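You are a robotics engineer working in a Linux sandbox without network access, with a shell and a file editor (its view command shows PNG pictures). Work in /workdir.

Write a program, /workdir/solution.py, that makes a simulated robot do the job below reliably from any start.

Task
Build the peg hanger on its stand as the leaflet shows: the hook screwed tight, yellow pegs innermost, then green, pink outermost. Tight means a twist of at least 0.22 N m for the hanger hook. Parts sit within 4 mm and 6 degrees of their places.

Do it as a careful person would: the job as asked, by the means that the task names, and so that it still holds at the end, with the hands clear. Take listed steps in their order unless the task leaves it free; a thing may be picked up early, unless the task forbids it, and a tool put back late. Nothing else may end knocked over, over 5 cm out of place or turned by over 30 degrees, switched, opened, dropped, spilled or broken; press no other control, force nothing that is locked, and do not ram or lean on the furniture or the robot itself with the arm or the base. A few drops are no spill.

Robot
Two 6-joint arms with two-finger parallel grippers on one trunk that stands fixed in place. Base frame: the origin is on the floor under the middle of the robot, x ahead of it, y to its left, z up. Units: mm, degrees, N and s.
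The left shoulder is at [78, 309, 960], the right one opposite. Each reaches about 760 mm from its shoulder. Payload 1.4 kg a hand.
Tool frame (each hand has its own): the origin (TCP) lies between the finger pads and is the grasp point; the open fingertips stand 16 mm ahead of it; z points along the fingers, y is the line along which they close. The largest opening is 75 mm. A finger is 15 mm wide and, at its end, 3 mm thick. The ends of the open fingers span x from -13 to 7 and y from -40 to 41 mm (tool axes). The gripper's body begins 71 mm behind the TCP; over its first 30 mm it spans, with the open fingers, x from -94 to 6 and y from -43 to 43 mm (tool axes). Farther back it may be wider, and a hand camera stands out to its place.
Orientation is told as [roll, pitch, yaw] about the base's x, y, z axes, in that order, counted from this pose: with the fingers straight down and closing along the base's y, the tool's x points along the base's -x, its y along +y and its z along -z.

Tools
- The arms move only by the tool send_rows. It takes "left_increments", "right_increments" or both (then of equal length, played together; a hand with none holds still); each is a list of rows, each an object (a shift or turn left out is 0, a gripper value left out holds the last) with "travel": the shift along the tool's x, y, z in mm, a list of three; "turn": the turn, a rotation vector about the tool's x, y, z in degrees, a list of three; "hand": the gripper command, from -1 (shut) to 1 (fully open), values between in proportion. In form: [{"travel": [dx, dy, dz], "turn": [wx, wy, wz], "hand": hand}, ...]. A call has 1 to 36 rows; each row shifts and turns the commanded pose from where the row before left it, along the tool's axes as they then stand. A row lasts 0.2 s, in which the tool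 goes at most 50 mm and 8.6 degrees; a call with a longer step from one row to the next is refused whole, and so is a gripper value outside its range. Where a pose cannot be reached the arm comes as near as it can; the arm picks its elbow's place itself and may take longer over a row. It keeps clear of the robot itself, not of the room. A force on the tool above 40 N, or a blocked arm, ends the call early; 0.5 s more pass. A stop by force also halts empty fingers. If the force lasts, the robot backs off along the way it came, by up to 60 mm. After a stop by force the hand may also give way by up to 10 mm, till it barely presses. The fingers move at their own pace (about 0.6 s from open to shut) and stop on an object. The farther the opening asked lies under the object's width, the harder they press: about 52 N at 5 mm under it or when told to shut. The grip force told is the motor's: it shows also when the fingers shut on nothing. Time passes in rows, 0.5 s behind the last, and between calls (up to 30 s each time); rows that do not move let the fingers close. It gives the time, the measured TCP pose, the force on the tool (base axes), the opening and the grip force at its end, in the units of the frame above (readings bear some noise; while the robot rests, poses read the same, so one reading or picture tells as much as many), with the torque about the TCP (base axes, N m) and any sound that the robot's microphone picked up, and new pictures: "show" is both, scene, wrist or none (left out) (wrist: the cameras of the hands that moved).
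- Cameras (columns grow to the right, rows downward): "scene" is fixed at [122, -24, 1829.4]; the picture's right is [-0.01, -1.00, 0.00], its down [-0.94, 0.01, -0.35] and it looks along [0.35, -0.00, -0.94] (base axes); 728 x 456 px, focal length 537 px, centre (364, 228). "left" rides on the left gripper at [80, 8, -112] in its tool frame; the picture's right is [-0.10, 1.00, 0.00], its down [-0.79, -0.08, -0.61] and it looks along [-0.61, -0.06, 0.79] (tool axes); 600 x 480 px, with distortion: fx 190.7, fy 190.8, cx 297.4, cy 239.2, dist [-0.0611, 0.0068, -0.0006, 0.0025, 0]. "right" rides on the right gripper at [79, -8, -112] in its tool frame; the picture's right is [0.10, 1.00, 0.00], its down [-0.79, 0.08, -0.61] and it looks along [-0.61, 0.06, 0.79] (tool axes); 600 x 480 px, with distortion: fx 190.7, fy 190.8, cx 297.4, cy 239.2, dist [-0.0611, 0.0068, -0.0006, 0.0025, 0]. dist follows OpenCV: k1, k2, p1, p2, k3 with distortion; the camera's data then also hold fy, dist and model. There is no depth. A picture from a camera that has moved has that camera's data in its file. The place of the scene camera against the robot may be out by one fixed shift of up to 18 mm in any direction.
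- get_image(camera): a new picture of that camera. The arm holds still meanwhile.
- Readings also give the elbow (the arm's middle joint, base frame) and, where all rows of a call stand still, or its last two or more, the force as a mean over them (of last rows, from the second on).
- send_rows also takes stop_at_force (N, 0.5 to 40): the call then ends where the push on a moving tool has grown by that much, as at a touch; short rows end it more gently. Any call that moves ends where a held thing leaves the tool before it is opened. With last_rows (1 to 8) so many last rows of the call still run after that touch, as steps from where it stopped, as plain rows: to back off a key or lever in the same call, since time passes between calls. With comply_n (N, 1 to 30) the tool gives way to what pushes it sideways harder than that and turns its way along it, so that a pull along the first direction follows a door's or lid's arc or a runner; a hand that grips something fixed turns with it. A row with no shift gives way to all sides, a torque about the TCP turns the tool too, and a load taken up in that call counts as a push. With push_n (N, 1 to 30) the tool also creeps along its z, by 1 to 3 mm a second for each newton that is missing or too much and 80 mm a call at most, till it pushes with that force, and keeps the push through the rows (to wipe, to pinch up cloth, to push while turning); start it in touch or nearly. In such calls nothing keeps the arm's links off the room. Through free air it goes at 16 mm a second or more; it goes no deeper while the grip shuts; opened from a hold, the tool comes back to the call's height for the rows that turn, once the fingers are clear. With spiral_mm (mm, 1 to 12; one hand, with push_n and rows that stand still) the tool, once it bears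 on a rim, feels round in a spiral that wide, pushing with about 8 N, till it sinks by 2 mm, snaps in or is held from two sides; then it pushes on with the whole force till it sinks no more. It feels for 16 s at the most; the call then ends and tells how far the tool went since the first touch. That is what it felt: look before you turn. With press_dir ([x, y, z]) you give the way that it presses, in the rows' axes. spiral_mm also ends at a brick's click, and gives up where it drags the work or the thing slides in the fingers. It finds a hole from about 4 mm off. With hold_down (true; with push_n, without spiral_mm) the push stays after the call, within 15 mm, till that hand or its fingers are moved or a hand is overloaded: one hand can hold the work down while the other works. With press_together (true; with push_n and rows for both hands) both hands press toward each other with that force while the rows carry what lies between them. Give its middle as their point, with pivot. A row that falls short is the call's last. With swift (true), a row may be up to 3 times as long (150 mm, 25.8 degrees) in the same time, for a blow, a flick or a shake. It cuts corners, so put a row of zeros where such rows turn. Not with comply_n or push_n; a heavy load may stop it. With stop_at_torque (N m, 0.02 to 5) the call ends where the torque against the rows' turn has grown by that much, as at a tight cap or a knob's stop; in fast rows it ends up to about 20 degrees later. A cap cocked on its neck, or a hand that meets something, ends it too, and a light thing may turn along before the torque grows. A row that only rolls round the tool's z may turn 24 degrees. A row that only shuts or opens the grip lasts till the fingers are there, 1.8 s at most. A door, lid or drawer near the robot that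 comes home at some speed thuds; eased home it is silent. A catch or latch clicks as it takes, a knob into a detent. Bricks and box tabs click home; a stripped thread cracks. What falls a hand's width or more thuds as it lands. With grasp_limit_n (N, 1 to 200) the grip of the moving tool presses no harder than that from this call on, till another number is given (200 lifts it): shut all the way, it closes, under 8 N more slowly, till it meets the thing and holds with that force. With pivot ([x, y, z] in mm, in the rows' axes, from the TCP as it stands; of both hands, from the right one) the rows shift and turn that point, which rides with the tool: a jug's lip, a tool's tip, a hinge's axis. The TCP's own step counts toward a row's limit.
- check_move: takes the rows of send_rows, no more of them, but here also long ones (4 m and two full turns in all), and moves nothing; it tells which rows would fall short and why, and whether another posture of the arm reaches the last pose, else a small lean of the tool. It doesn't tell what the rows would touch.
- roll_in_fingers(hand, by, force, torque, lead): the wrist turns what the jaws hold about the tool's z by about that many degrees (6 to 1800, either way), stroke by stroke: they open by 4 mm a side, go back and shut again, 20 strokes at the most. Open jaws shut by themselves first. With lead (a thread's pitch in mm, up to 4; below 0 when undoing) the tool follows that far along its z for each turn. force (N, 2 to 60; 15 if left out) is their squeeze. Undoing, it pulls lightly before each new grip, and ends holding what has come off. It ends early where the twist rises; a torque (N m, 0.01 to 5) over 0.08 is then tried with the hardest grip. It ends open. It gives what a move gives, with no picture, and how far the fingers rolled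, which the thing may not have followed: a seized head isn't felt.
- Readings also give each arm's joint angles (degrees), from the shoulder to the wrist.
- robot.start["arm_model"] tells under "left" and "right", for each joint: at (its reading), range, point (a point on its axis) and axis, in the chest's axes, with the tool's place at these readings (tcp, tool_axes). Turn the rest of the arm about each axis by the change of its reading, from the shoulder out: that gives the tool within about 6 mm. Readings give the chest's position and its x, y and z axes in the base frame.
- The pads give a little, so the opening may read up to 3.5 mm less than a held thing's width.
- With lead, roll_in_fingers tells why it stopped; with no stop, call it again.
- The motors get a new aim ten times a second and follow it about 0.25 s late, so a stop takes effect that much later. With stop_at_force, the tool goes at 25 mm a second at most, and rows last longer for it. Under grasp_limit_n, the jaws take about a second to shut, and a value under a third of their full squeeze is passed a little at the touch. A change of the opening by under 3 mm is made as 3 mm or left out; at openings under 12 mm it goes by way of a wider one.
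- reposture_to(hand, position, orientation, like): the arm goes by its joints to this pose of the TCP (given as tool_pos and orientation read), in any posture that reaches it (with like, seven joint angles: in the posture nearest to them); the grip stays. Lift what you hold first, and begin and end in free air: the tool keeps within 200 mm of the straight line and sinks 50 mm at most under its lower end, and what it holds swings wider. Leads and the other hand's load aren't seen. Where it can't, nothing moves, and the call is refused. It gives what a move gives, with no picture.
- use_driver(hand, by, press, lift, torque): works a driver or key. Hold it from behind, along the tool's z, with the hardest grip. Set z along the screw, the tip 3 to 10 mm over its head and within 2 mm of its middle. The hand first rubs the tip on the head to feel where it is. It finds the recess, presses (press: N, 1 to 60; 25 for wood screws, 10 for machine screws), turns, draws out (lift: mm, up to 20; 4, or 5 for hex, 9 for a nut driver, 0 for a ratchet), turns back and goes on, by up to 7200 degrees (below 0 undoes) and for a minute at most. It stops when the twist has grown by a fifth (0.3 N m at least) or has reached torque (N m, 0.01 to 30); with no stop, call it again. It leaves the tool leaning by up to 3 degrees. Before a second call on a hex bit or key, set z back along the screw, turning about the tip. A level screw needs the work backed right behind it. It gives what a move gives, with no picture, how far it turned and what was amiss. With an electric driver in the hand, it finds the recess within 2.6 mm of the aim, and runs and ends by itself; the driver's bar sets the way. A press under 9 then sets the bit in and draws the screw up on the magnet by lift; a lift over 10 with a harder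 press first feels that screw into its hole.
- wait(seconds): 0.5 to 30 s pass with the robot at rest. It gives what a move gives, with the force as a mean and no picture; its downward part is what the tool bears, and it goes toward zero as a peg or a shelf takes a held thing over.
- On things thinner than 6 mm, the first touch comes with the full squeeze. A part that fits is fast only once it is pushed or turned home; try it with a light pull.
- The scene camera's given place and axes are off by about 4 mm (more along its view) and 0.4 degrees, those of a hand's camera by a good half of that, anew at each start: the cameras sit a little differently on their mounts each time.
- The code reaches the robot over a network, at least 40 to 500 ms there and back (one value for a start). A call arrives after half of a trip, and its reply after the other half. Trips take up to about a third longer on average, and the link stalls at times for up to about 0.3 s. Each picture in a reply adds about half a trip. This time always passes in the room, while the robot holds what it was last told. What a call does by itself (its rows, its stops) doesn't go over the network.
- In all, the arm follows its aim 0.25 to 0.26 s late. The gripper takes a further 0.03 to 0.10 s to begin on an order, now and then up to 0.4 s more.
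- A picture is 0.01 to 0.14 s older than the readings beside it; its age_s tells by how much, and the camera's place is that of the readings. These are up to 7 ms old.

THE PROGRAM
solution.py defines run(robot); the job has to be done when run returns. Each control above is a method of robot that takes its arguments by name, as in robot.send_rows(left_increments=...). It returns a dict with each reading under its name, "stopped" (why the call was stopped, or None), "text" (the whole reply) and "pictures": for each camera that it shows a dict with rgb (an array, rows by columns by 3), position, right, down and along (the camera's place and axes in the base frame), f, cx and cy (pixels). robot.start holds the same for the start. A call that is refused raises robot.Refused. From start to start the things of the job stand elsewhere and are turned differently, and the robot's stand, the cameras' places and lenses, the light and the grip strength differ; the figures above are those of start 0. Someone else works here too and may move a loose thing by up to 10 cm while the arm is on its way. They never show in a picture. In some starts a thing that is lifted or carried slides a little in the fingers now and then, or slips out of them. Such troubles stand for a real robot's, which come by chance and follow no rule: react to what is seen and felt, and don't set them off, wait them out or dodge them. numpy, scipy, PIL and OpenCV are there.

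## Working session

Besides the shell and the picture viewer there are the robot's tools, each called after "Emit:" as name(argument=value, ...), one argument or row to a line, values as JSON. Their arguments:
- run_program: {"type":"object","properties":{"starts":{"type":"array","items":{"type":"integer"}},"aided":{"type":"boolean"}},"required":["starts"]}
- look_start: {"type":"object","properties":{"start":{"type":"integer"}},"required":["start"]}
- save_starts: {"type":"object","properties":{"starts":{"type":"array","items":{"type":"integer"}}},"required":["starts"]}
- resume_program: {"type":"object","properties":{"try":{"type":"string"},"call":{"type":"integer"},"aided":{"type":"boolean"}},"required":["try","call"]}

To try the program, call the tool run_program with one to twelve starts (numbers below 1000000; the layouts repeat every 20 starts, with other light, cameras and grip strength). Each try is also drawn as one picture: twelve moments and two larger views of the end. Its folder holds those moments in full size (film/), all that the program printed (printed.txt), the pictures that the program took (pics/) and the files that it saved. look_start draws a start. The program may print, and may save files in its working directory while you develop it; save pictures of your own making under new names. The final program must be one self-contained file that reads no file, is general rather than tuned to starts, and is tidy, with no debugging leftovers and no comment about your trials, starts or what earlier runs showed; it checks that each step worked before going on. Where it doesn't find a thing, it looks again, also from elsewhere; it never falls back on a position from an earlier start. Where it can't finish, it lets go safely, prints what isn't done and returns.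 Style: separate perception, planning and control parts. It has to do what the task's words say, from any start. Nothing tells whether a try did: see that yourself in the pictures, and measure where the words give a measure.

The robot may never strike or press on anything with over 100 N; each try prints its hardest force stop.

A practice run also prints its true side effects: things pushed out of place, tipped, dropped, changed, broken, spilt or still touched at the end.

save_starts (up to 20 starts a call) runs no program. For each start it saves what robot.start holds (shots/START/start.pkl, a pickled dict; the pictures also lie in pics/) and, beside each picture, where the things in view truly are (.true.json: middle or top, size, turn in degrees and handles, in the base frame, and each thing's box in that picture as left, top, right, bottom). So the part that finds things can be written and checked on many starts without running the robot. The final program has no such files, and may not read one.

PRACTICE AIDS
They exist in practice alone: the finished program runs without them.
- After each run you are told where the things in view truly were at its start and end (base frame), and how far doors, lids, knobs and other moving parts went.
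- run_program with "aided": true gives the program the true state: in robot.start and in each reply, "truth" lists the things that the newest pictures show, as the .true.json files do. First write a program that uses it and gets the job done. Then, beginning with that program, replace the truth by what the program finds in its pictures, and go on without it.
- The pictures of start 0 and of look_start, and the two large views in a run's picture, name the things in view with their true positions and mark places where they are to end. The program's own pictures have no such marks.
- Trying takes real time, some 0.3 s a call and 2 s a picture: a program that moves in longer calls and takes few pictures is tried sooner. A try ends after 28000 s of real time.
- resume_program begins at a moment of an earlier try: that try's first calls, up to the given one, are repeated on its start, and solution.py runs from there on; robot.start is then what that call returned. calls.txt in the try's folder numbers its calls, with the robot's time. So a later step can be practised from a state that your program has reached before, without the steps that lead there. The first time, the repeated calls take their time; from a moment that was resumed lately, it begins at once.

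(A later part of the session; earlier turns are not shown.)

```bash
cd /workdir; cat src/c_perception.py src/d_world.py
```

```text
# ======================================================================================
# Perception
# ======================================================================================

RANDOM = np.random.default_rng(0)
GOOD_FIT = 0.55
RESTING = np.array([1, 1, 0, 0, 0, 1.0])


def spread(shift, turn):
    return np.array([shift] * 3 + [turn] * 3, float)


class View:
    """One picture with its lens, its edges and its colours."""

    def __init__(self, camera, picture):
        self.camera = camera
        self.image = picture["rgb"].astype(np.float32)
        self.size = np.array(self.image.shape[1::-1])
        self.focal = np.array([picture["f"], picture.get("fy", picture["f"])])
        self.middle = np.array([picture["cx"], picture["cy"]]) - 0.5
        self.distortion = np.array(picture.get("dist", np.zeros(5)), float)
        axes = np.array([picture["right"], picture["down"], picture["along"]]).T
        self.told = self.pose = pose(nearest_rotation(axes), picture["position"])
        self.smooth = cv2.GaussianBlur(self.image, (0, 0), 0.9)
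        self.edge_distance = self.edge_distances()
        self.colours = self.classify(self.table_colour())

    def project(self, points):
        local = apply(inverse(self.pose), points)
        flat = np.clip(local[..., :2] / np.maximum(local[..., 2:], 1), -2.2, 2.2)
        x, y = flat[..., 0], flat[..., 1]
        r = x * x + y * y
        k1, k2, p1, p2, k3 = self.distortion
        gain = 1 + r * (k1 + r * (k2 + r * k3))
        bent = [x * gain + 2 * p1 * x * y + p2 * (r + 2 * x * x), y * gain + p1 * (r + 2 * y * y) + 2 * p2 * x * y]
        return np.stack(bent, -1) * self.focal + self.middle

    def shows(self, points):
        local, pixels = apply(inverse(self.pose), points), self.project(points)
        return ((local[..., 2] > 20) & (norm(local[..., :2]) < 2.1 * local[..., 2])
                & (pixels > 5).all(-1) & (pixels < self.size - 6).all(-1))

    def on_level(self, pixels, height):
        """Where the rays through these pixels meet a level plane; those that miss it go far off."""
        lens = np.array([[self.focal[0], 0, self.middle[0]], [0, self.focal[1], self.middle[1]], [0, 0, 1]])
        flat = cv2.undistortPointsIter(pixels.reshape(-1, 1, 2).astype(float), lens, self.distortion, None, None,
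                                       (3, 30, 1e-8)).reshape(-1, 2)
        rays = np.c_[flat, np.ones(len(flat))] @ self.pose[:3, :3].T
        return self.pose[:3, 3] + rays * ((height - self.pose[2, 3]) / np.minimum(rays[:, 2], -1e-3))[:, None]

    def cells(self, points):
        """Row and column of each point."""
        pixels = np.clip(self.project(points) + 0.5, 0, self.size - 1).astype(int)
        return pixels[..., 1], pixels[..., 0]

    def edge_distances(self):
        """For eight directions, how far each pixel is from an edge that faces that way."""
        gx, gy = cv2.Sobel(self.smooth, cv2.CV_32F, 1, 0), cv2.Sobel(self.smooth, cv2.CV_32F, 0, 1)
        channel = (gx * gx + gy * gy).argmax(2)[..., None]
        gx, gy = (np.take_along_axis(g, channel, 2)[..., 0] for g in (gx, gy))
        edges = cv2.Canny(gx.astype(np.int16), gy.astype(np.int16), 22, 40, L2gradient=True) > 0
        angle = np.arctan2(gy, gx)
        return np.stack([cv2.distanceTransform((~edges | (np.abs(np.sin(angle - k * np.pi / 8)) > 0.36)).astype(np.uint8),
                                               cv2.DIST_L2, 3) for k in range(8)])

    def table_colour(self):
        grid = np.stack(np.meshgrid(*np.linspace(*TABLE_AREA, 70).T, [TABLE]), -1).reshape(-1, 3)
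        colours = self.smooth[self.cells(grid[self.shows(grid)])]
        red, green, blue = np.log(colours + 4).T
        beige = colours[(np.abs(red - green - 0.12) < 0.14) & (np.abs(blue - green + 0.3) < 0.17) & (green > 4)]
        return np.median(beige, axis=0) if len(beige) > 20 else np.array([160.0, 142, 110])

    def classify(self, table):
        """Masks of the parts' colours, judged against the table's so that the light drops out."""
        red, green, blue = np.moveaxis(np.log((self.smooth + 4) / (table + 4)), 2, 0)
        reddish, bluish = red - green, blue - green
        return {"blue": (reddish < -0.15) & (bluish > 0.4),
                "pink": (reddish > 0.28) & (bluish > 0.12),
                "green": (reddish < -0.3) & (bluish < 0.05),
                "yellow": (np.abs(reddish - 0.05) < 0.2) & (bluish < -0.45 - np.maximum(reddish - 0.12, 0) * 4),
                "wood": (reddish > 0.15) & (bluish < 0.05) & (bluish > -0.65),
                "white": (np.abs(reddish + 0.03) < 0.11) & (np.abs(bluish - 0.17) < 0.115) & (green > -0.55)}

    def seek_edges(self, pixels, normals, reach):
        """For each pixel, how far along its normal the likeliest edge lies, and whether there is one."""
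        steps = np.arange(-reach - 1, reach + 1.01, 0.5)
        line = pixels[:, None] + steps[None, :, None] * normals[:, None]
        along = (normals[:, ::-1] * (1, -1))[:, None]
        profile = sum(cv2.remap(self.image, (line + side * along).astype(np.float32), None, cv2.INTER_CUBIC,
                                borderMode=cv2.BORDER_REPLICATE) for side in (-0.7, 0, 0.7)) / 3
        slope = norm(profile[:, 2:] - profile[:, :-2]) / np.sqrt(3)
        before, here, after, steps = slope[:, :-2], slope[:, 1:-1], slope[:, 2:], steps[2:-2]
        score = ((here >= before) & (here > after) & (here > 3)) * np.sqrt(here) * np.exp(-0.5 * (steps / (0.6 * reach)) ** 2)
        best = np.arange(len(pixels)), score.argmax(1)
        fine = 0.25 * (before - after)[best] / np.minimum((before - 2 * here + after)[best], -1e-6)
        return steps[best[1]] + fine, score[best] > 0


@dataclass
class Fit:
    """A part's pose in a picture; pull is the twist by which the guess held it back."""
    pose: np.ndarray
    pull: np.ndarray
    covariance: np.ndarray
    quality: float
    seen: float


class Matcher:
    """Fits one part's shape to one picture, among bodies that may hide it."""

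    def __init__(self, view, part, colour, screens):
        self.view, self.body, self.mask, self.screens = view, part.body, view.colours[colour], screens
        self.eye = view.pose[:3, 3]

    def unhidden(self, points, screens=None):
        """Which of these points are in the picture and behind no other body."""
        clear = self.view.shows(points)
        rays = points - self.eye
        for body, place, grow in self.screens if screens is None else screens:
            centre = apply(place, body.centre) - self.eye
            nearest = np.clip(rays @ centre / (rays ** 2).sum(1), 0, 1)[:, None] * rays
            near = np.flatnonzero(clear & (norm(nearest - centre) < body.radius + grow))
            if len(near):
                back = inverse(place)
                clear[near] = ~body.hides(apply(back, self.eye), apply(back, points[near]), grow)
        return clear

    def features(self, place):
        """Edge points in sight (own frame), their normals and weights, inner points, and the share in sight."""
        eye = apply(inverse(place), self.eye)
        points, tangents = self.body.outline(eye)
        front = ~self.body.hides(eye, points, -0.15)
        points, tangents = points[front], tangents[front]
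        clear = self.unhidden(apply(place, points))
        points, tangents = points[clear], tangents[clear]
        run = self.view.project(apply(place, points + 0.1 * tangents)) - self.view.project(apply(place, points))
        weights = np.minimum(1, norm(run) * 10 * self.body.step / 3)
        core = self.body.core[self.unhidden(apply(place, self.body.core))]
        return points, unit(run)[:, ::-1] * (-1, 1), weights, core, clear.mean()

    def search(self, place, covariance, features):
        """The best-looking pose within the given uncertainty, by repeated sampling."""
        points, normals, weights, core, _ = features
        some = RANDOM.choice(len(points), min(len(points), 90), replace=False, p=weights / weights.sum())
        points, core = points[some] @ place[:3, :3].T, core[:24] @ place[:3, :3].T
        direction = np.round(np.arctan2(normals[some, 1], normals[some, 0]) * 8 / np.pi).astype(int) % 8
        root = np.linalg.cholesky(covariance)
        blur = self.blur(place, covariance)
        draws = np.vstack([np.zeros(6), RANDOM.normal(size=(int(np.clip(150 * blur, 200, 2500)), 6))])
        for shrink in (0.4, 0.25, 0.15, 0.1, 0.06, 0.03):
            cap = np.clip(1.5 * blur * shrink, 2.5, 8)
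            twists = draws @ root.T
            turns, origins = rot(twists[:, 3:]).transpose(0, 2, 1), place[:3, 3] + twists[:, None, :3]
            gaps = self.view.edge_distance[(direction, *self.view.cells(points @ turns + origins))]
            cost = np.minimum(gaps, cap).mean(1) / cap + 0.004 * (draws ** 2).sum(1)
            if len(core):
                cost += 0.7 * (1 - self.mask[self.view.cells(core @ turns + origins)].mean(1))
            best = draws[np.argsort(cost)[:15]]
            draws = np.vstack([best, np.repeat(best, 20, 0) + 1.3 * shrink * RANDOM.normal(size=(300, 6))])
        return nudge(place, root @ best[0])

    def slopes(self, place, points):
        """Pixels of these points, and how they move with a twist of the part."""
        pixels = self.view.project(apply(place, points))
        moved = [self.view.project(apply(nudge(place, 0.01 * axis), points)) for axis in np.eye(6)]
        return pixels, np.stack([(other - pixels) / 0.01 for other in moved], -1)

    def blur(self, place, covariance):
        """The uncertainty in pixels."""
        slopes = self.slopes(place, self.body.core[:12])[1]
        return np.sqrt(np.einsum("nij,jk,nik->n", slopes, covariance, slopes).mean())

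    def fit(self, guess, covariance):
        """The pose near a guess at which the edges agree best; None if too little is in sight."""
        place, features = guess, self.features(guess)
        covariance = covariance + 1e-4 * np.eye(6)
        if features[2].sum() > 8 and self.blur(guess, covariance) > 1:
            place = self.search(guess, covariance, features)
            features = self.features(place)
        points, normals, weights, core, seen = features
        if weights.sum() <= 8 or seen < 0.2:
            return None
        stiffness = np.linalg.inv(covariance)
        for reach in (2.5, 2, 1.5, 1.5):
            pixels, slopes = self.slopes(place, points)
            offsets, found = self.view.seek_edges(pixels, normals, reach)
            slopes = np.einsum("ni,nij->nj", normals, slopes)
            step, drift = np.zeros(6), between(guess, place)
            for _ in range(4):
                trust = weights * found / (1 + ((offsets - slopes @ step) / (0.35 * reach)) ** 2) / 0.5 ** 2
                information = slopes.T @ (slopes * trust[:, None])
                step = np.linalg.solve(information + stiffness, slopes.T @ (trust * offsets) - stiffness @ drift)
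            place = nudge(place, step)
        direction = np.round(np.arctan2(normals[:, 1], normals[:, 0]) * 8 / np.pi).astype(int) % 8
        on_edge = self.view.edge_distance[(direction, *self.view.cells(apply(place, points)))] < 1.5
        quality = np.average(on_edge & found & (np.abs(offsets - slopes @ step) < 0.9), weights=weights)
        if len(core) > 3:
            quality *= min(1, 0.4 + self.mask[self.view.cells(apply(place, core))].mean())
        information += 1e-3 * np.eye(6)
        drift = between(guess, place)
        unbiased = np.linalg.solve(information, stiffness @ drift)
        return Fit(place, unbiased, np.linalg.inv(information) + self.shape_doubt(place), quality, seen)

    def shape_doubt(self, place):
        """Covariance that stays however many edges agree, as shading and shape shift them all alike."""
        ray = apply(place, self.body.centre) - self.eye
        pixel = norm(ray) / self.view.focal[0]
        sideways, turn = 0.12 + 0.2 * pixel, 0.002 + 0.3 * pixel / self.body.radius
        sigma = np.array([sideways, sideways, sideways + 0.7 * turn * norm(ray)] + [turn / RAD] * 3)
        root = carried(-place[:3, :3] @ self.body.centre) @ turned(facing(ray)) * sigma
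        return root @ root.T

    def hunt(self, rests, yaws, claimed, area, tries):
        """Fits of the part wherever its colour shows on the table outside the claimed bodies, best first."""
        mask = cv2.morphologyEx(self.mask.astype(np.uint8), cv2.MORPH_OPEN, np.ones((2, 2)))
        pixels = np.argwhere(mask)[:, ::-1]
        guesses, scores = [], []
        for rest in rests if len(pixels) else ():
            middle = apply(rest, self.body.core).mean(0)
            spots = self.view.on_level(RANDOM.permutation(pixels)[:20000], TABLE + middle[2])
            spots = spots[((spots[:, :2] > area[0]) & (spots[:, :2] < area[1])).all(1)]
            spots = spots[np.unique((spots[:, :2] // (self.body.radius / 9)), axis=0, return_index=True)[1]]
            spots = spots[self.unhidden(spots) & self.unhidden(2 * spots - self.eye, claimed)]
            spots = RANDOM.permutation(spots)[:500]
            for yaw in yaws if len(spots) else ():
                base = at(yaw=yaw) @ shifted(rest, -middle)
                scores.append(self.rough_scores(base, spots))
                guesses += [(base, spot) for spot in spots]
        fits, tried = [], []
        for index in np.argsort(-np.concatenate(scores))[:3000] if scores else ():
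            guess = shifted(*guesses[index])
            marks = apply(guess, self.body.core[:8])
            if all(norm(marks - other).mean() > 0.35 * self.body.radius for other in tried):
                tried.append(marks)
                fits.append(self.fit(guess, self.leeway(guess)))
                if len(tried) == tries:
                    break
        return sorted(filter(None, fits), key=lambda fit: -fit.quality * min(1, 0.5 + fit.seen))

    def leeway(self, guess):
        """Covariance of a guess that comes from a hunt."""
        scatter = RESTING * spread(self.body.radius / 9 + 2, 7) + spread(0.012 * norm(guess[:3, 3] - self.eye), 1)
        return np.diag(scatter ** 2)

    def rough_scores(self, base, spots):
        """How well colour and edges agree if the part, turned as base, lay at each of these spots."""
        eye = apply(inverse(shifted(base, np.median(spots, axis=0))), self.eye)
        points, tangents = self.body.outline(eye)
        some = RANDOM.permutation(len(points))[:140]
        some = some[~self.body.hides(eye, points[some], -0.15)]
        points = apply(base, points[some]) + spots[:, None]
        run = self.view.project(points + tangents[some] @ base[:3, :3].T) - self.view.project(points)
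        direction = np.round(np.arctan2(run[..., 0], -run[..., 1]) * 8 / np.pi).astype(int) % 8
        cap = np.maximum(3, self.view.focal[0] * self.body.radius / 6 / norm(spots - self.eye))[:, None]
        gaps = np.minimum(self.view.edge_distance[(direction, *self.view.cells(points))] / cap, 1).mean(1)
        return self.mask[self.view.cells(apply(base, self.body.core) + spots[:, None])].mean(1) - gaps


class Belief:
    """A Kalman filter over the robot's calibration and the poses of all things."""

    def __init__(self):
        self.mean, self.covariance, self.used = np.zeros(300), np.zeros((300, 300)), 0

    def add(self, sigma, mean=0.0):
        block = slice(self.used, self.used + len(sigma))
        self.used, self.mean[block] = block.stop, mean
        self.loosen(block, sigma)
        return block

    def rows(self, block, matrix):
        """A Jacobian that is this matrix on the block and zero elsewhere."""
        jacobian = np.zeros((len(matrix), len(self.mean)))
        jacobian[:, block] = matrix
        return jacobian

    def spread_of(self, jacobian):
        return jacobian @ self.covariance @ jacobian.T

    def loosen(self, block, sigma):
        self.covariance[block, block] += np.diag(np.square(sigma))

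    def redefine(self, block, jacobian, sigma):
        """Makes the block's error a function of all errors, plus fresh noise."""
        own, cross = self.spread_of(jacobian), jacobian @ self.covariance
        self.covariance[block], self.covariance[:, block] = cross, cross.T
        self.covariance[block, block] = own
        self.loosen(block, sigma)

    def update(self, jacobian, surprise, noise):
        cross = self.covariance @ jacobian.T
        gain = cross @ np.linalg.inv(jacobian @ cross + noise)
        self.mean += gain @ surprise
        self.covariance -= gain @ cross.T
        self.covariance = (self.covariance + self.covariance.T) / 2


def told_pose(readings, side):
    rotation = Rotation.from_euler("xyz", readings[side + "_orientation"], degrees=True).as_matrix()
    return pose(rotation @ np.diag([-1.0, 1, -1]), readings[side + "_tool_pos"])


class Limb:
    """Where one arm truly is, given what its motors read."""
    PLAY = np.array([0.14, 0.09, 0.06, 0.12, 0.16, 0.12])
    MASSES = np.array([1.2, 1.0, 0.5, 0.8])
    CARRIED_BY = np.triu(np.ones((4, 4)))[[0, 0, 1, 2, 3, 3]]

    def __init__(self, side, start, belief):
        self.side, self.belief = side, belief
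        self.linkage = Linkage(start["arm_model"][side], np.array(start["chest position"]))
        self.mount = inverse(told_pose(start, side)) @ View(side, start["pictures"][side]).told
        self.offsets = belief.add([2.0] * 6)
        self.sag = belief.add([0, 0.05, 0.08, 0.25, 0.5, 0.8], [0, 0.02, 0.06, 0.28, 0.68, 1.5])
        self.footing = belief.add([4, 4, 4, 0.8, 0.8, 0])
        self.mount_error = belief.add(spread(1.5, 0.3))
        self.play = belief.add(self.PLAY)
        self.joints, self.opening = self.linkage.backward(told_pose(start, side)), 75.0

    def note(self, joints):
        """Takes new motor angles; the play in the joints is then another."""
        travel = np.abs(joints - self.joints).max()
        if travel > 0.12:
            self.belief.mean[self.play] *= 0.4
            self.belief.redefine(self.play, self.belief.rows(self.play, 0.4 * np.eye(6)), 0.92 * self.PLAY)
            self.belief.loosen(self.offsets, [0.004 * np.sqrt(travel)] * 6)
        self.joints = joints

    def gravity(self, joints):
        """The torque of the arm's own weight about each joint, N m."""
        tool, points, axes = self.linkage.chain(joints)
        centres = np.array([points[1:3].mean(0), points[2:4].mean(0), points[4], apply(tool, np.array([-35, 0, -90]))])
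        moments = np.cross(centres[None] - points[:, None], -0.0098 * Z) @ axes[..., None]
        return (moments[..., 0] * self.MASSES * self.CARRIED_BY).sum(1)

    def bend(self, joints):
        """By how much the links stand off the motors' angles."""
        mean = self.belief.mean
        return mean[self.offsets] + mean[self.sag] * self.gravity(joints)

    def base(self):
        foot = pose(position=self.linkage.base)
        return nudge(foot, self.belief.mean[self.footing]) @ inverse(foot)

    def chain(self, joints):
        tool, points, _ = self.linkage.chain(joints + self.bend(joints))
        base = self.base()
        return base @ tool, apply(base, points)

    def tool(self):
        """The tool's pose now and its Jacobian on the belief."""
        angles = self.joints + self.bend(self.joints) + self.belief.mean[self.play]
        tool, slopes, rows = self.base() @ self.linkage.forward(angles), self.linkage.jacobian(angles), self.belief.rows
        return tool, (rows(self.offsets, slopes) + rows(self.play, slopes)
                      + rows(self.sag, slopes * self.gravity(self.joints))
                      + rows(self.footing, carried(tool[:3, 3] - self.linkage.base)))

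    def attached(self, place, block):
        """Pose and Jacobian of something fixed to the tool, whose own error is in this block."""
        tool, jacobian = self.tool()
        place = tool @ nudge(place, self.belief.mean[block])
        return place, carried(place[:3, 3] - tool[:3, 3]) @ jacobian + self.belief.rows(block, turned(tool))

    def rough_joints(self, tools):
        return self.linkage.backward(inverse(self.base()) @ tools) - self.belief.mean[self.offsets]

    def joints_for(self, tool):
        """The motor angles that truly put the tool there."""
        angles = self.linkage.backward(inverse(self.base()) @ tool)
        return angles - self.bend(angles - self.belief.mean[self.offsets])

    def bodies(self, joints=None, opening=None):
        tool, points = self.chain(self.joints if joints is None else joints)
        hand = gripper(self.opening if opening is None else opening)
        return [(body, tool @ place) for body, place in hand] + links(points)


@dataclass(eq=False)
class Thing:
    """One real thing; its place is in its holder's tool frame while it is held."""
    part: Part
    colour: str
    block: slice
    place: np.ndarray = None
    holder: Limb = None
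    seat: "Seat" = None
    loose: bool = True

    def __str__(self):
        return f"{self.colour} {self.part.name}"


@dataclass(eq=False)
class Seat:
    """A place for a part on another thing: its poses there, how deep it goes in, and its leading point."""
    base: Thing
    poses: list
    depth: float
    tip: np.ndarray


class World:
    """What is known of the robot and the things on the table."""

    def __init__(self, start):
        self.belief = Belief()
        self.limbs = {side: Limb(side, start, self.belief) for side in ("left", "right")}
        self.scene_error = self.belief.add(spread(11, 0.4))
        self.things = []

    def new(self, part, colour, loose=True):
        self.things.append(Thing(part, colour, self.belief.add(np.zeros(6)), loose=loose))
        return self.things[-1]

    def known(self, *left_out):
        return [thing for thing in self.things if thing.place is not None and thing not in left_out]

    def locate(self, thing):
        if thing.holder:
            return thing.holder.attached(thing.place, thing.block)
        return nudge(thing.place, self.belief.mean[thing.block]), self.belief.rows(thing.block, np.eye(6))

    def pose(self, thing):
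        return self.locate(thing)[0] if thing.holder else nudge(thing.place, self.belief.mean[thing.block])

    def grip(self, thing):
        """A held thing's pose in the tool frame."""
        return nudge(thing.place, self.belief.mean[thing.block])

    def put(self, thing, place, sigma, like=None, holder=None):
        """Sets a thing's pose, as uncertain as the given (pose, Jacobian) that it hangs on, and sigma more."""
        jacobian = np.zeros((6, len(self.belief.mean)))
        if like:
            jacobian = carried(place[:3, 3] - like[0][:3, 3]) @ like[1]
        if holder:
            tool, of_tool = holder.tool()
            jacobian = turned(tool).T @ (jacobian - carried(place[:3, 3] - tool[:3, 3]) @ of_tool)
            place = inverse(tool) @ place
        thing.place, thing.holder, thing.seat, self.belief.mean[thing.block] = place, holder, None, 0
        self.belief.redefine(thing.block, jacobian, sigma)

    def held_by(self, limb):
        return next((thing for thing in self.things if thing.holder is limb), None)

    def view(self, camera, picture):
        view = View(camera, picture)
        if camera in self.limbs:
            limb = self.limbs[camera]
            limb.note(limb.linkage.backward(view.told @ inverse(limb.mount)))
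        return view

    def camera(self, view):
        if view.camera in self.limbs:
            limb = self.limbs[view.camera]
            return limb.attached(limb.mount, limb.mount_error)
        return nudge(view.told, self.belief.mean[self.scene_error]), self.belief.rows(self.scene_error, np.eye(6))

    def matcher(self, view, thing):
        view.pose = self.camera(view)[0]
        screens = [(other.part.body, self.pose(other), -0.15) for other in self.known(thing)]
        for side, limb in self.limbs.items():
            bodies = limb.bodies()
            screens += [(*body, 1.5) for body in bodies[:3]] if side == view.camera else [(*body, 6) for body in bodies]
        return Matcher(view, thing.part, thing.colour, screens)

    def relation(self, view, thing):
        """A thing's pose, and the Jacobian of its twist as the camera would see it."""
        (place, of_thing), (camera, of_camera) = self.locate(thing), self.camera(view)
        return place, of_thing - carried(place[:3, 3] - camera[:3, 3]) @ of_camera

    def measure(self, view, thing):
        """Updates the belief by the thing's look in a picture.  True: seen; False: not there; None: out of sight."""
        place, jacobian = self.relation(view, thing)
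        expected, matcher = self.belief.spread_of(jacobian), self.matcher(view, thing)
        if not view.shows(apply(place, thing.part.body.core)).any():
            return None
        fit = matcher.fit(place, 2 * expected + np.diag(spread(0.5, 0.5) ** 2))
        if fit and fit.quality < 0.72:
            wide = matcher.fit(place, 2 * expected + np.diag(spread(3.5, 8 if thing.holder else 4) ** 2))
            fit = wide if wide and wide.quality > fit.quality + 0.1 else fit
        TRACE(view, thing, fit, place, expected)
        if fit is None or fit.quality < GOOD_FIT:
            return False if fit and fit.seen > 0.45 else None
        self.absorb(view, thing, fit)
        return True

    def absorb(self, view, thing, fit):
        """Takes in a fit; one far off what was expected means that the thing, or else the hand, has shifted."""
        place, jacobian = self.relation(view, thing)
        moved = between(place, fit.pose)
        surprise = moved + fit.pull
        if surprise @ np.linalg.solve(self.belief.spread_of(jacobian) + fit.covariance, surprise) > 30:
            if thing.loose:
                self.belief.loosen(thing.block, spread(norm(moved[:3]) + 0.5, norm(moved[3:]) + 0.5))
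            elif view.camera in self.limbs:
                self.belief.loosen(self.limbs[view.camera].play, 3 * Limb.PLAY)
        self.belief.update(jacobian, surprise, fit.covariance)

    def discover(self, view, things, rests, area=TABLE_AREA):
        """Hunts a picture for things of one kind that have no known place."""
        missing = [thing for thing in things if thing.place is None]
        if not missing:
            return
        part, colour = missing[0].part, missing[0].colour
        claimed = [(other.part.body, self.pose(other), 8 if other.part is LEAFLET else 4) for other in self.known()
                   if other.colour == colour or other.part is LEAFLET]
        yaws = np.arange(0, 360 / part.symmetry, np.clip(800 / part.body.radius, 8, 20))
        matcher = self.matcher(view, missing[0])
        for fit in matcher.hunt(rests, yaws, claimed, area, 6 + 3 * len(missing)):
            place = laid(rests, fit.pose, view.pose[:3, 3])
            if missing and fit.quality > GOOD_FIT + 0.05 and fit.seen > 0.5 and self.vacant(part, place):
                thing = missing.pop(0)
                self.put(thing, place, RESTING * spread(30, 30) + spread(0.5, 0.3))
                self.absorb(view, thing, fit)

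    def occupant(self, seat):
        return next((thing for thing in self.things if thing.seat is seat), None)

    def expect(self, view, thing, seat):
        """Looks whether a thing of unknown place is in this seat."""
        self.put(thing, self.pose(seat.base) @ seat.poses[0], (1.2, 1.2, 0.4, 1, 1, 3), self.locate(seat.base))
        if self.measure(view, thing):
            thing.seat = seat
        else:
            thing.place = None

    def read_holes(self, view, seats, pegs):
        """Looks which colour of peg stands in each of these seats."""
        for seat in seats:
            view.pose = self.camera(view)[0]
            head = view.cells(apply(self.pose(seat.base) @ seat.poses[0], PEG.body.core * (1, 1, 0)))
            colour = max(PEG_COLOURS, key=lambda name: view.colours[name][head].mean())
            peg = next((peg for peg in pegs if peg.place is None and peg.colour == colour), None)
            if peg and not self.occupant(seat) and view.colours[colour][head].mean() > 0.4:
                self.expect(view, peg, seat)

    def jostle(self, things, sigma):
        """Notes that these things may have shifted together, about the first of them."""
        pivot = self.pose(things[0])[:3, 3]
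        slopes = sum(self.belief.rows(thing.block, carried(self.pose(thing)[:3, 3] - pivot).T) for thing in things)
        self.belief.covariance += slopes.T @ np.diag(np.square(sigma)) @ slopes

    def vacant(self, part, place):
        core = apply(place, part.body.core)
        return all((other.part.body.distance(apply(inverse(self.pose(other)), core)) < 0).mean() < 0.2
                   for other in self.known())


def laid(rests, place, eye):
    """The nearest way of resting on the table, slid along the line of sight."""
    rest = max(rests, key=lambda rest: rest[2, :3] @ place[2, :3])
    turn = place[:3, :3] @ rest[:3, :3].T
    ray = place[:3, 3] - eye
    spot = place[:3, 3] + ray * (TABLE + rest[2, 3] - place[2, 3]) / ray[2]
    return pose(rot(np.arctan2(turn[1, 0] - turn[0, 1], turn[0, 0] + turn[1, 1]) / RAD * Z) @ rest[:3, :3], spot)


def TRACE(*arguments):
    pass
```

```bash
cd /workdir; cat src/e_planning.py src/f_control.py
```

```text
# ======================================================================================
# Planning
# ======================================================================================

FULL_OPENING = 75.0
JOINT_MARGIN = 3.5


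@dataclass(eq=False)
class Grasp:
    """The tool's pose in a part's frame, the part's width there, and how good a hold that is.

    The plain grasps are a thinner set for searches over many places.
    """
    tool: np.ndarray
    width: float
    worth: float
    plain: bool = False

    @property
    def opening(self):
        return min(FULL_OPENING, self.width + (20 if self.width > 30 else 13))


def pinches(point, width, worth, bites, yaws, plain=True, tilts=range(-180, 180, 5)):
    """Grasps that close on a point across the part's z; a bite is how far the tips reach past it."""
    return [Grasp(at(*point, yaw + half) @ pose(rot((180 - tilt) * Y)) @ at(1 + 0.15 * (bite - 4), 0, bite - 16),
                  width, worth + 0.06 * bite, plain and tilt % 10 == 0 and bite == bites[0])
            for yaw, half, tilt, bite in itertools.product(yaws, (0, 180), tilts, bites)]


def part_grasps():
    hub = [grasp for yaw in (0, 90) for x in (-14, 0, 14)
           for grasp in pinches(rot(yaw * Z) @ (x, 0, 18), 52, 1 - abs(x) / 30, (10,), [yaw], x == 0)]
    hub += pinches((0, 0, STUD_TOP - 9), 9.4, -1, (8,), range(0, 180, 30))
    hub += pinches((0, 0, STUD_TOP - 4), 9.4, -1.5, (4, 7), range(0, 180, 10), tilts=range(54, 72, 2))
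    arm = [grasp for x in (-64, -57, -50, -43) for grasp in pinches((x, 0, -4), 19.7, 1, (7, 4, 11), [0], x == -57)]
    arm += pinches((RINGS[0], 0, -4), 29.8, -0.4, (7, 11), (-24, 0, 24))
    hook = pinches((0, 0, HOOK_EYE), 44, 1, (12,), [90]) + pinches((0, 0, HOOK_EYE - 6), 7.5, 1, (14,), [0])
    peg = [grasp for yaw in range(0, 180, 15) for grasp in pinches((0, 0, -3.5), 22.2, 1, (4, 3, 5), [yaw], yaw % 30 == 0)]
    return {HUB: hub, ARM: arm, HOOK: hook, PEG: peg}


GRASPS = part_grasps()


class Obstacles:
    """The table and everything on it, as a cloud of points."""

    def __init__(self, world, bodies=()):
        things = [thing for thing in world.known() if not thing.holder]
        clouds = [apply(world.pose(thing), thing.part.body.cloud) for thing in things]
        clouds += [apply(place, body.corners) for body, place in bodies]
        self.owners = np.repeat([id(thing) for thing in things] + [0] * len(bodies), [len(cloud) for cloud in clouds])
        self.cloud = np.vstack(clouds)
        self.tree = cKDTree(self.cloud)

    def clearance(self, bodies, horizon=25.0, but=None):
        least = horizon
        for body, place in bodies:
            least = min(least, apply(place, body.corners)[:, 2].min() - TABLE)
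            near = np.array(self.tree.query_ball_point(apply(place, body.centre), body.radius + max(least, 0)), int)
            near = near[self.owners[near] != id(but)]
            if len(near):
                least = min(least, body.distance(apply(inverse(place), self.cloud[near])).min())
        return least

    def elbow_room(self, tool, opening, away, but=None):
        """A score for the space round the gripper there and on its way out."""
        bodies = [hand_at(shifted(tool, rise * unit(away)), opening) for rise in (0, 20, norm(away))]
        fingers = self.clearance([body for hand in bodies for body in hand[:2]], 4, but)
        if fingers < 1.2:
            return -np.inf
        rest = self.clearance([body for hand in bodies for body in hand[2:]], 15, but)
        return -np.inf if rest < 5 else (fingers - 4) / 6 + (rest - 15) / 15


def hand_at(tool, opening):
    return [(body, tool @ place) for body, place in gripper(opening)]


@functools.cache
def fits(part, grasp):
    """Whether the fingers can shut on the part there without meeting it elsewhere first."""
    cloud = apply(inverse(grasp.tool), part.body.cloud)
    gaps = [body.distance(apply(inverse(place), cloud)).min() for body, place in gripper(grasp.width + 2)]
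    return min(gaps[:2]) > 0 and min(gaps[2:]) > 4


def way_out(depths, tools):
    """The shift that lifts a part straight out of a seat so deep, or off the table and toward the wrist."""
    depths = np.asarray(depths, float)[..., None]
    return np.where(depths > 0, np.maximum(depths + 14, 35) * Z, 50 * unit(Z - tools[..., :3, 2]))


def ease(limb, tools, depths):
    """A score for working at these tool poses; minus infinity where the arm cannot."""
    scores, tilt = np.full(tools.shape[:-2], -np.inf, np.float32), np.arccos(np.clip(-tools[..., 2, 2], -1, 1)) / RAD
    down = tilt < 85
    low, high = tools[down], tools[down]
    high[:, :3, 3] += way_out(np.broadcast_to(depths, down.shape)[down], low)
    room = np.minimum(*(limb.linkage.room(limb.rough_joints(poses)) for poses in (low, high))) - JOINT_MARGIN
    scores[down] = np.where(room > 0, np.minimum(room, 20) / 25 - np.maximum(tilt[down] - 35, 0) / 40, -np.inf)
    return scores


def lookout(limb, point, heading, tilt):
    """A tool pose at this point and heading, tilted about as asked, that the arm can take."""
    tilts = sorted(range(0, 75, 5), key=lambda other: abs(other - tilt))
    tools = at(*point, heading) @ np.array([pose(rot((180 - other) * Y)) for other in tilts])
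    return tools[np.minimum(limb.linkage.room(limb.rough_joints(tools)), 2 * JOINT_MARGIN).argmax()]


@dataclass
class Station:
    """A pose that a part has or may get: on the table, or in a seat."""
    seat: Seat
    pose: np.ndarray
    thing: Thing = None

    @property
    def depth(self):
        return self.seat.depth if self.seat else 0


@dataclass
class Carry:
    """One pick and place: which hand takes which thing how, and where it brings it."""
    thing: Thing
    limb: Limb
    grasp: Grasp
    goal: Station
    score: float


class Planner:
    LEG_COST, FAIR = 4.5, -3.3

    def __init__(self, world):
        self.world = world

    def stations(self, seat):
        return [Station(seat, self.world.pose(seat.base) @ local) for local in seat.poses]

    def table_stations(self, part, obstacles):
        """Ways to lay the part on free places of the table."""
        grid = np.stack(np.meshgrid(*map(np.arange, *TABLE_AREA, (40, 40)), [TABLE]), -1).reshape(-1, 3)
        stations = []
        for rest, yaw in itertools.product(part.rests[:1], range(0, 360 // part.symmetry, 15)):
            base = at(yaw=yaw) @ rest
            points = apply(base, part.body.core[:25]) + grid[:, None]
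            gaps = obstacles.tree.query(points, distance_upper_bound=50)[0].min(1)
            inside = ((points[..., :2] > TABLE_AREA[0] + 20) & (points[..., :2] < TABLE_AREA[1] - 150)).all((1, 2))
            stations += [Station(None, shifted(base, spot)) for spot in grid[(gaps > 40) & inside]]
        return stations

    def plan(self, things, seat, stopovers=(), grip=None):
        """The first carry on the best way to bring one of the things to the seat, or None."""
        part, obstacles, goals = things[0].part, Obstacles(self.world), self.stations(seat)
        best = self.search(obstacles, things, goals, [], [] if grip else GRASPS[part], grip)
        if best is None or best.score < self.FAIR:
            stops = [station for other in stopovers for station in self.stations(other)]
            plain = [grasp for grasp in GRASPS[part] if grasp.plain]
            other = self.search(obstacles, things, goals, stops or self.table_stations(part, obstacles), plain, grip)
            best = max(filter(None, (best, other)), key=lambda carry: carry.score, default=None)
        return best

    def search(self, obstacles, things, goals, stops, grasps, grip):
        """Finds the best chain of carries; the room for the gripper is checked only along chains that look best."""
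        starts = [Station(thing.seat, self.world.pose(thing), thing) for thing in things]
        stations, grasps, part = starts + goals + stops, grasps + [grip] * bool(grip), things[0].part
        tools = np.array([station.pose for station in stations])[:, None] @ np.array([grasp.tool for grasp in grasps])
        depths = np.array([station.depth for station in stations])[:, None]
        holds = list(itertools.product(self.world.limbs.values(), grasps))
        scores = np.hstack([ease(limb, tools, depths) for limb in self.world.limbs.values()])
        if grip:
            held = np.array([grasp is grip and limb is things[0].holder for limb, grasp in holds])
            scores[0], scores[:, [grasp is grip for _, grasp in holds] & ~held] = np.where(held, 0, -np.inf), -np.inf
        usable = np.flatnonzero(np.isfinite(scores).sum(0) > 1)
        scores, holds = scores[:, usable], [holds[index] for index in usable]
        worths = np.array([grasp.worth - self.LEG_COST for _, grasp in holds], np.float32)
        best, checked = None, {(0, hold) for hold in range(len(holds)) if grip}
        for trial in range(900 if holds else 0):
            hope, chain = best_chain(scores, worths, len(starts), len(goals), 4 if stops else 1)
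            if hope <= (best.score + 0.003 * trial if best else -np.inf):
                break
            for index, hold in set(chain) - checked:
                station, grasp = stations[index], holds[hold][1]
                tool = station.pose @ grasp.tool
                if grasp is not grip and not fits(part, grasp):
                    scores[:, hold] = -np.inf
                    break
                room = obstacles.elbow_room(tool, grasp.opening, way_out(station.depth, tool), station.thing)
                scores[index, hold] += room
                if index >= len(starts) + len(goals) and room < -0.5:
                    scores[index] -= 0.1
                checked.add((index, hold))
            score = sum(scores[index, hold] + worths[hold] / 2 for index, hold in chain)
            if score > (best.score if best else -np.inf):
                best = Carry(stations[chain[0][0]].thing, *holds[chain[0][1]], stations[chain[1][0]], score)
        return best

    def route(self, limb, target, opening=None):
        """Joint waypoints from where the arm is to the target that keep clear of everything."""
        held = self.world.held_by(limb)
        other = next(other for other in self.world.limbs.values() if other is not limb)
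        obstacles, start = Obstacles(self.world, other.bodies()), limb.joints

        def clearance(joints):
            bodies = limb.bodies(joints, opening)
            if held:
                bodies.append((held.part.body, limb.chain(joints)[0] @ self.world.grip(held)))
            return obstacles.clearance(bodies)

        ends = [(limb.chain(joints)[0][:3, 3], clearance(joints)) for joints in (start, target)]

        def shortfall(waypoints, enough):
            worst = 0
            for joints in RANDOM.permutation(spaced(limb.linkage, [start] + waypoints, 10, 5)):
                position = limb.linkage.forward(joints + limb.bend(joints))[:3, 3]
                wanted = min([22] + [gap - 3 + 0.25 * norm(position - end) for end, gap in ends])
                worst = max(worst, wanted - clearance(joints))
                if worst >= enough:
                    break
            return worst

        best, least = None, np.inf
        for waypoints in self.detours(limb, start, target):
            short = shortfall(waypoints, least)
            if short < least:
                best, least = waypoints, short
            if least <= 0:
                break
        return best if least < 12 else None

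    @staticmethod
    def detours(limb, start, target):
        """Ways from start to target: straight, then ever higher and nearer to the arm's base."""
        linkage = limb.linkage

        def over(joints, rise, back):
            tool = linkage.forward(joints)
            inward = unit((linkage.base - tool[:3, 3]) * (1, 1, 0))
            for more in (0, 30, 60, 100):
                tip = rot(0.2 * more * np.cross(Z, inward))
                via = linkage.backward(pose(tip @ tool[:3, :3], tool[:3, 3] + rise * Z + (back + more / 3) * inward))
                if linkage.room(via) > 2:
                    break
            return np.clip(via, linkage.limits[:, 0] + 2, linkage.limits[:, 1] - 2)

        yield [target]
        for rise, back in ((30, 0), (70, 0), (30, 80), (110, 0), (70, 80), (160, 40), (20, 160), (110, 160)):
            first, last = over(start, rise, back), over(target, rise, back)
            yield from ([first, target], [last, target], [first, last, target])
            if back:
                yield [over(start, rise, 0), first, last, over(target, rise, 0), target]


def spaced(linkage, waypoints, step, turn):
    """Joint angles along the waypoints, so close that the tool moves about a step or a turn between them."""
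    path = []
    for start, end in zip(waypoints, waypoints[1:]):
        twists = np.array([linkage.jacobian(start + share * (end - start)) @ (end - start) for share in (0, 0.5, 1)])
        count = int(max(norm(twists[:, :3]).max() / step, norm(twists[:, 3:]).max() / turn)) + 1
        path += list(np.linspace(start, end, count + 1)[1:])
    return path


def best_chain(scores, worths, starts, goals, legs):
    """The best score, and its pairs of station and hold, on the way from a start to a goal in so many legs at most.

    The rows of scores are the starts, then the goals, then stops on the way; its columns are the holds.
    """
    value, arrivals, departures = np.full(len(scores), -np.inf, np.float32), [], []
    for _ in range(legs):
        value[:starts], value[starts:starts + goals] = -np.inf, 0
        arriving = scores + value[:, None]
        leaving = scores + (arriving.max(0) + worths)
        value = leaving.max(1)
        arrivals.insert(0, arriving)
        departures.insert(0, leaving)
    station, chain = value[:starts].argmax(), []
    for arriving, leaving in zip(arrivals, departures):
        hold = leaving[station].argmax()
        chain.append((station, hold))
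        station = arriving[:, hold].argmax()
        chain.append((station, hold))
        if station < starts + goals:
            break
    return value[:starts].max(), chain


# ======================================================================================
# Control
# ======================================================================================

class Setback(Exception):
    """A step did not work; the job looks again and tries anew."""


class Hand:
    """Drives one soft arm.  Its joints stick, so fine moves carry a small tremor that dies away."""
    STIFFNESS = np.array([80, 80, 80, 10, 10, 10]) * RAD
    FRICTION = np.array([0.25, 0.2, 0.25, 0.42, 0.55, 0.38])
    FRICTION_PER_LOAD = np.array([0, 0.09, 0.06, 0.25, 0.2, 0])
    TREMOR_SIGNS = np.array([1, 1, -1, -1, -1, 1])

    def __init__(self, robot, world, side):
        self.robot, self.world, self.side = robot, world, side
        self.limb = world.limbs[side]
        self.linkage = self.limb.linkage
        self.aim, self.target, self.trim = told_pose(robot.start, side), self.limb.joints, np.zeros(6)
        self.reply, self.refuge = robot.start, None

    def take(self, reply):
        self.reply = reply
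        NOTE(self, reply)
        for side, limb in self.world.limbs.items():
            limb.note(limb.linkage.backward(told_pose(reply, side)))
            limb.opening = reply[side + "_gripper_width"]
        if reply["stopped"]:
            self.aim, self.target = told_pose(reply, self.side), self.limb.joints
            raise Setback(reply["stopped"])

    def anchor(self):
        """Makes the robot's commanded pose known: the rows only add to it."""
        self.aim, self.target = told_pose(self.reply, self.side), self.limb.joints
        self.take(self.robot.reposture_to(hand=self.side, position=self.reply[self.side + "_tool_pos"],
                                          orientation=self.reply[self.side + "_orientation"],
                                          like=self.reply[self.side + "_joint angles"]))

    def send(self, path, opening=None):
        """Commands these joint angles, one after the other."""
        rows = []
        for joints in path:
            limits = self.linkage.limits
            goal = self.linkage.forward(np.clip(joints + self.trim, limits[:, 0] + 0.5, limits[:, 1] - 0.5))
            start, twist = self.aim, between(self.aim, goal)
            count = int(max(norm(twist[:3]) / 48, norm(twist[3:]) / 8.3)) + 1
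            for share in np.arange(1, count + 1) / count:
                ahead = nudge(start, share * twist)
                step = between(np.eye(4), inverse(self.aim) @ ahead)
                rows.append({"travel": step[:3].tolist(), "turn": step[3:].tolist()})
                self.aim = ahead
        if opening is not None:
            rows[0]["hand"] = 2 * opening / FULL_OPENING - 1
        for first in range(0, len(rows), 36):
            self.take(self.robot.send_rows(**{self.side + "_increments": rows[first:first + 36]}))

    def trembling(self, path, calming=9, strength=1.4):
        """The path with a tremor on it, which fades while the arm stays at its end."""
        sizes = np.r_[np.full(len(path), strength), np.linspace(strength, 0.6, calming), 0]
        path = list(path) + [path[-1]] * (calming + 1)
        tremor = self.TREMOR_SIGNS * (self.FRICTION + self.FRICTION_PER_LOAD * np.abs(self.limb.gravity(self.target)))
        return [joints + tremor * size * (-1) ** row for row, (joints, size) in enumerate(zip(path, sizes))]

    def tool(self):
        return self.limb.tool()[0]

    def sweep(self, waypoints, opening=None):
        """A quick move through free air."""
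        path = spaced(self.linkage, [self.target] + waypoints, 30, 7)
        self.target = waypoints[-1]
        self.send(path + self.trembling(path[-1:], 7, 1.5), opening)
        if np.abs(self.target - self.limb.joints).max() > 2.5:
            LOG("astray", self.target - self.limb.joints)
            self.anchor()
            raise Setback("the arm did not get there")

    def line(self, goal, step):
        start = self.limb.chain(self.target)[0]
        twist = between(start, goal)
        count = int(max(norm(twist[:3]), 2 * norm(twist[3:])) / step) + 1
        return [self.limb.joints_for(nudge(start, twist * (row + 1) / count)) for row in range(count)]

    def glide(self, goal, step=4.0, force=0.0, calming=8):
        """A slow straight move, which may end pressing down with a force."""
        path = self.line(goal, step)
        self.target = path[-1]
        self.send(self.trembling(path + [self.target + self.load(-force * Z)] * bool(force), calming))

    def load(self, force, point=None, torque=(0, 0, 0)):
        """How far to command the joints past where they stand to bear on a point with this force."""
        slopes = self.linkage.jacobian(self.limb.joints)
        if point is not None:
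            slopes = carried(point - self.tool()[:3, 3]) @ slopes
        return (slopes[:3].T @ force / RAD / 1000 + slopes[3:].T @ torque) / self.STIFFNESS

    def settle(self, goal, across, upright, point=None, tries=3):
        """Brings the tool, or a point that it carries, to rest at the goal in free air."""
        point = goal[:3, 3] if point is None else point
        for _ in range(tries):
            self.glide(goal, 8)
            self.trim = np.clip(self.trim + 0.35 * (self.target - self.limb.joints), -0.8, 0.8)
            miss = (carried(point - goal[:3, 3]) @ self.linkage.jacobian(self.target) @ (self.target - self.limb.joints))[:3]
            LOG("  settle", miss, self.target - self.limb.joints, self.trim)
            if norm(miss[:2]) < across and abs(miss[2]) < upright:
                return

    def withdraw(self):
        """Goes straight back to where the hand was last in free air."""
        self.glide(self.limb.chain(self.refuge)[0], 7, calming=3)
        self.refuge = None

    def relax(self):
        """Takes all load off the arm where it stands."""
        self.target = self.limb.joints
        self.send(self.trembling([self.target], 4, 0.9))

    def fingers(self, opening):
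        self.send([self.target] * 5, opening)

    def view(self):
        return self.world.view(self.side, self.robot.get_image(camera=self.side)["pictures"][self.side])


def LOG(*arguments):
    pass


def NOTE(*arguments):
    pass
```

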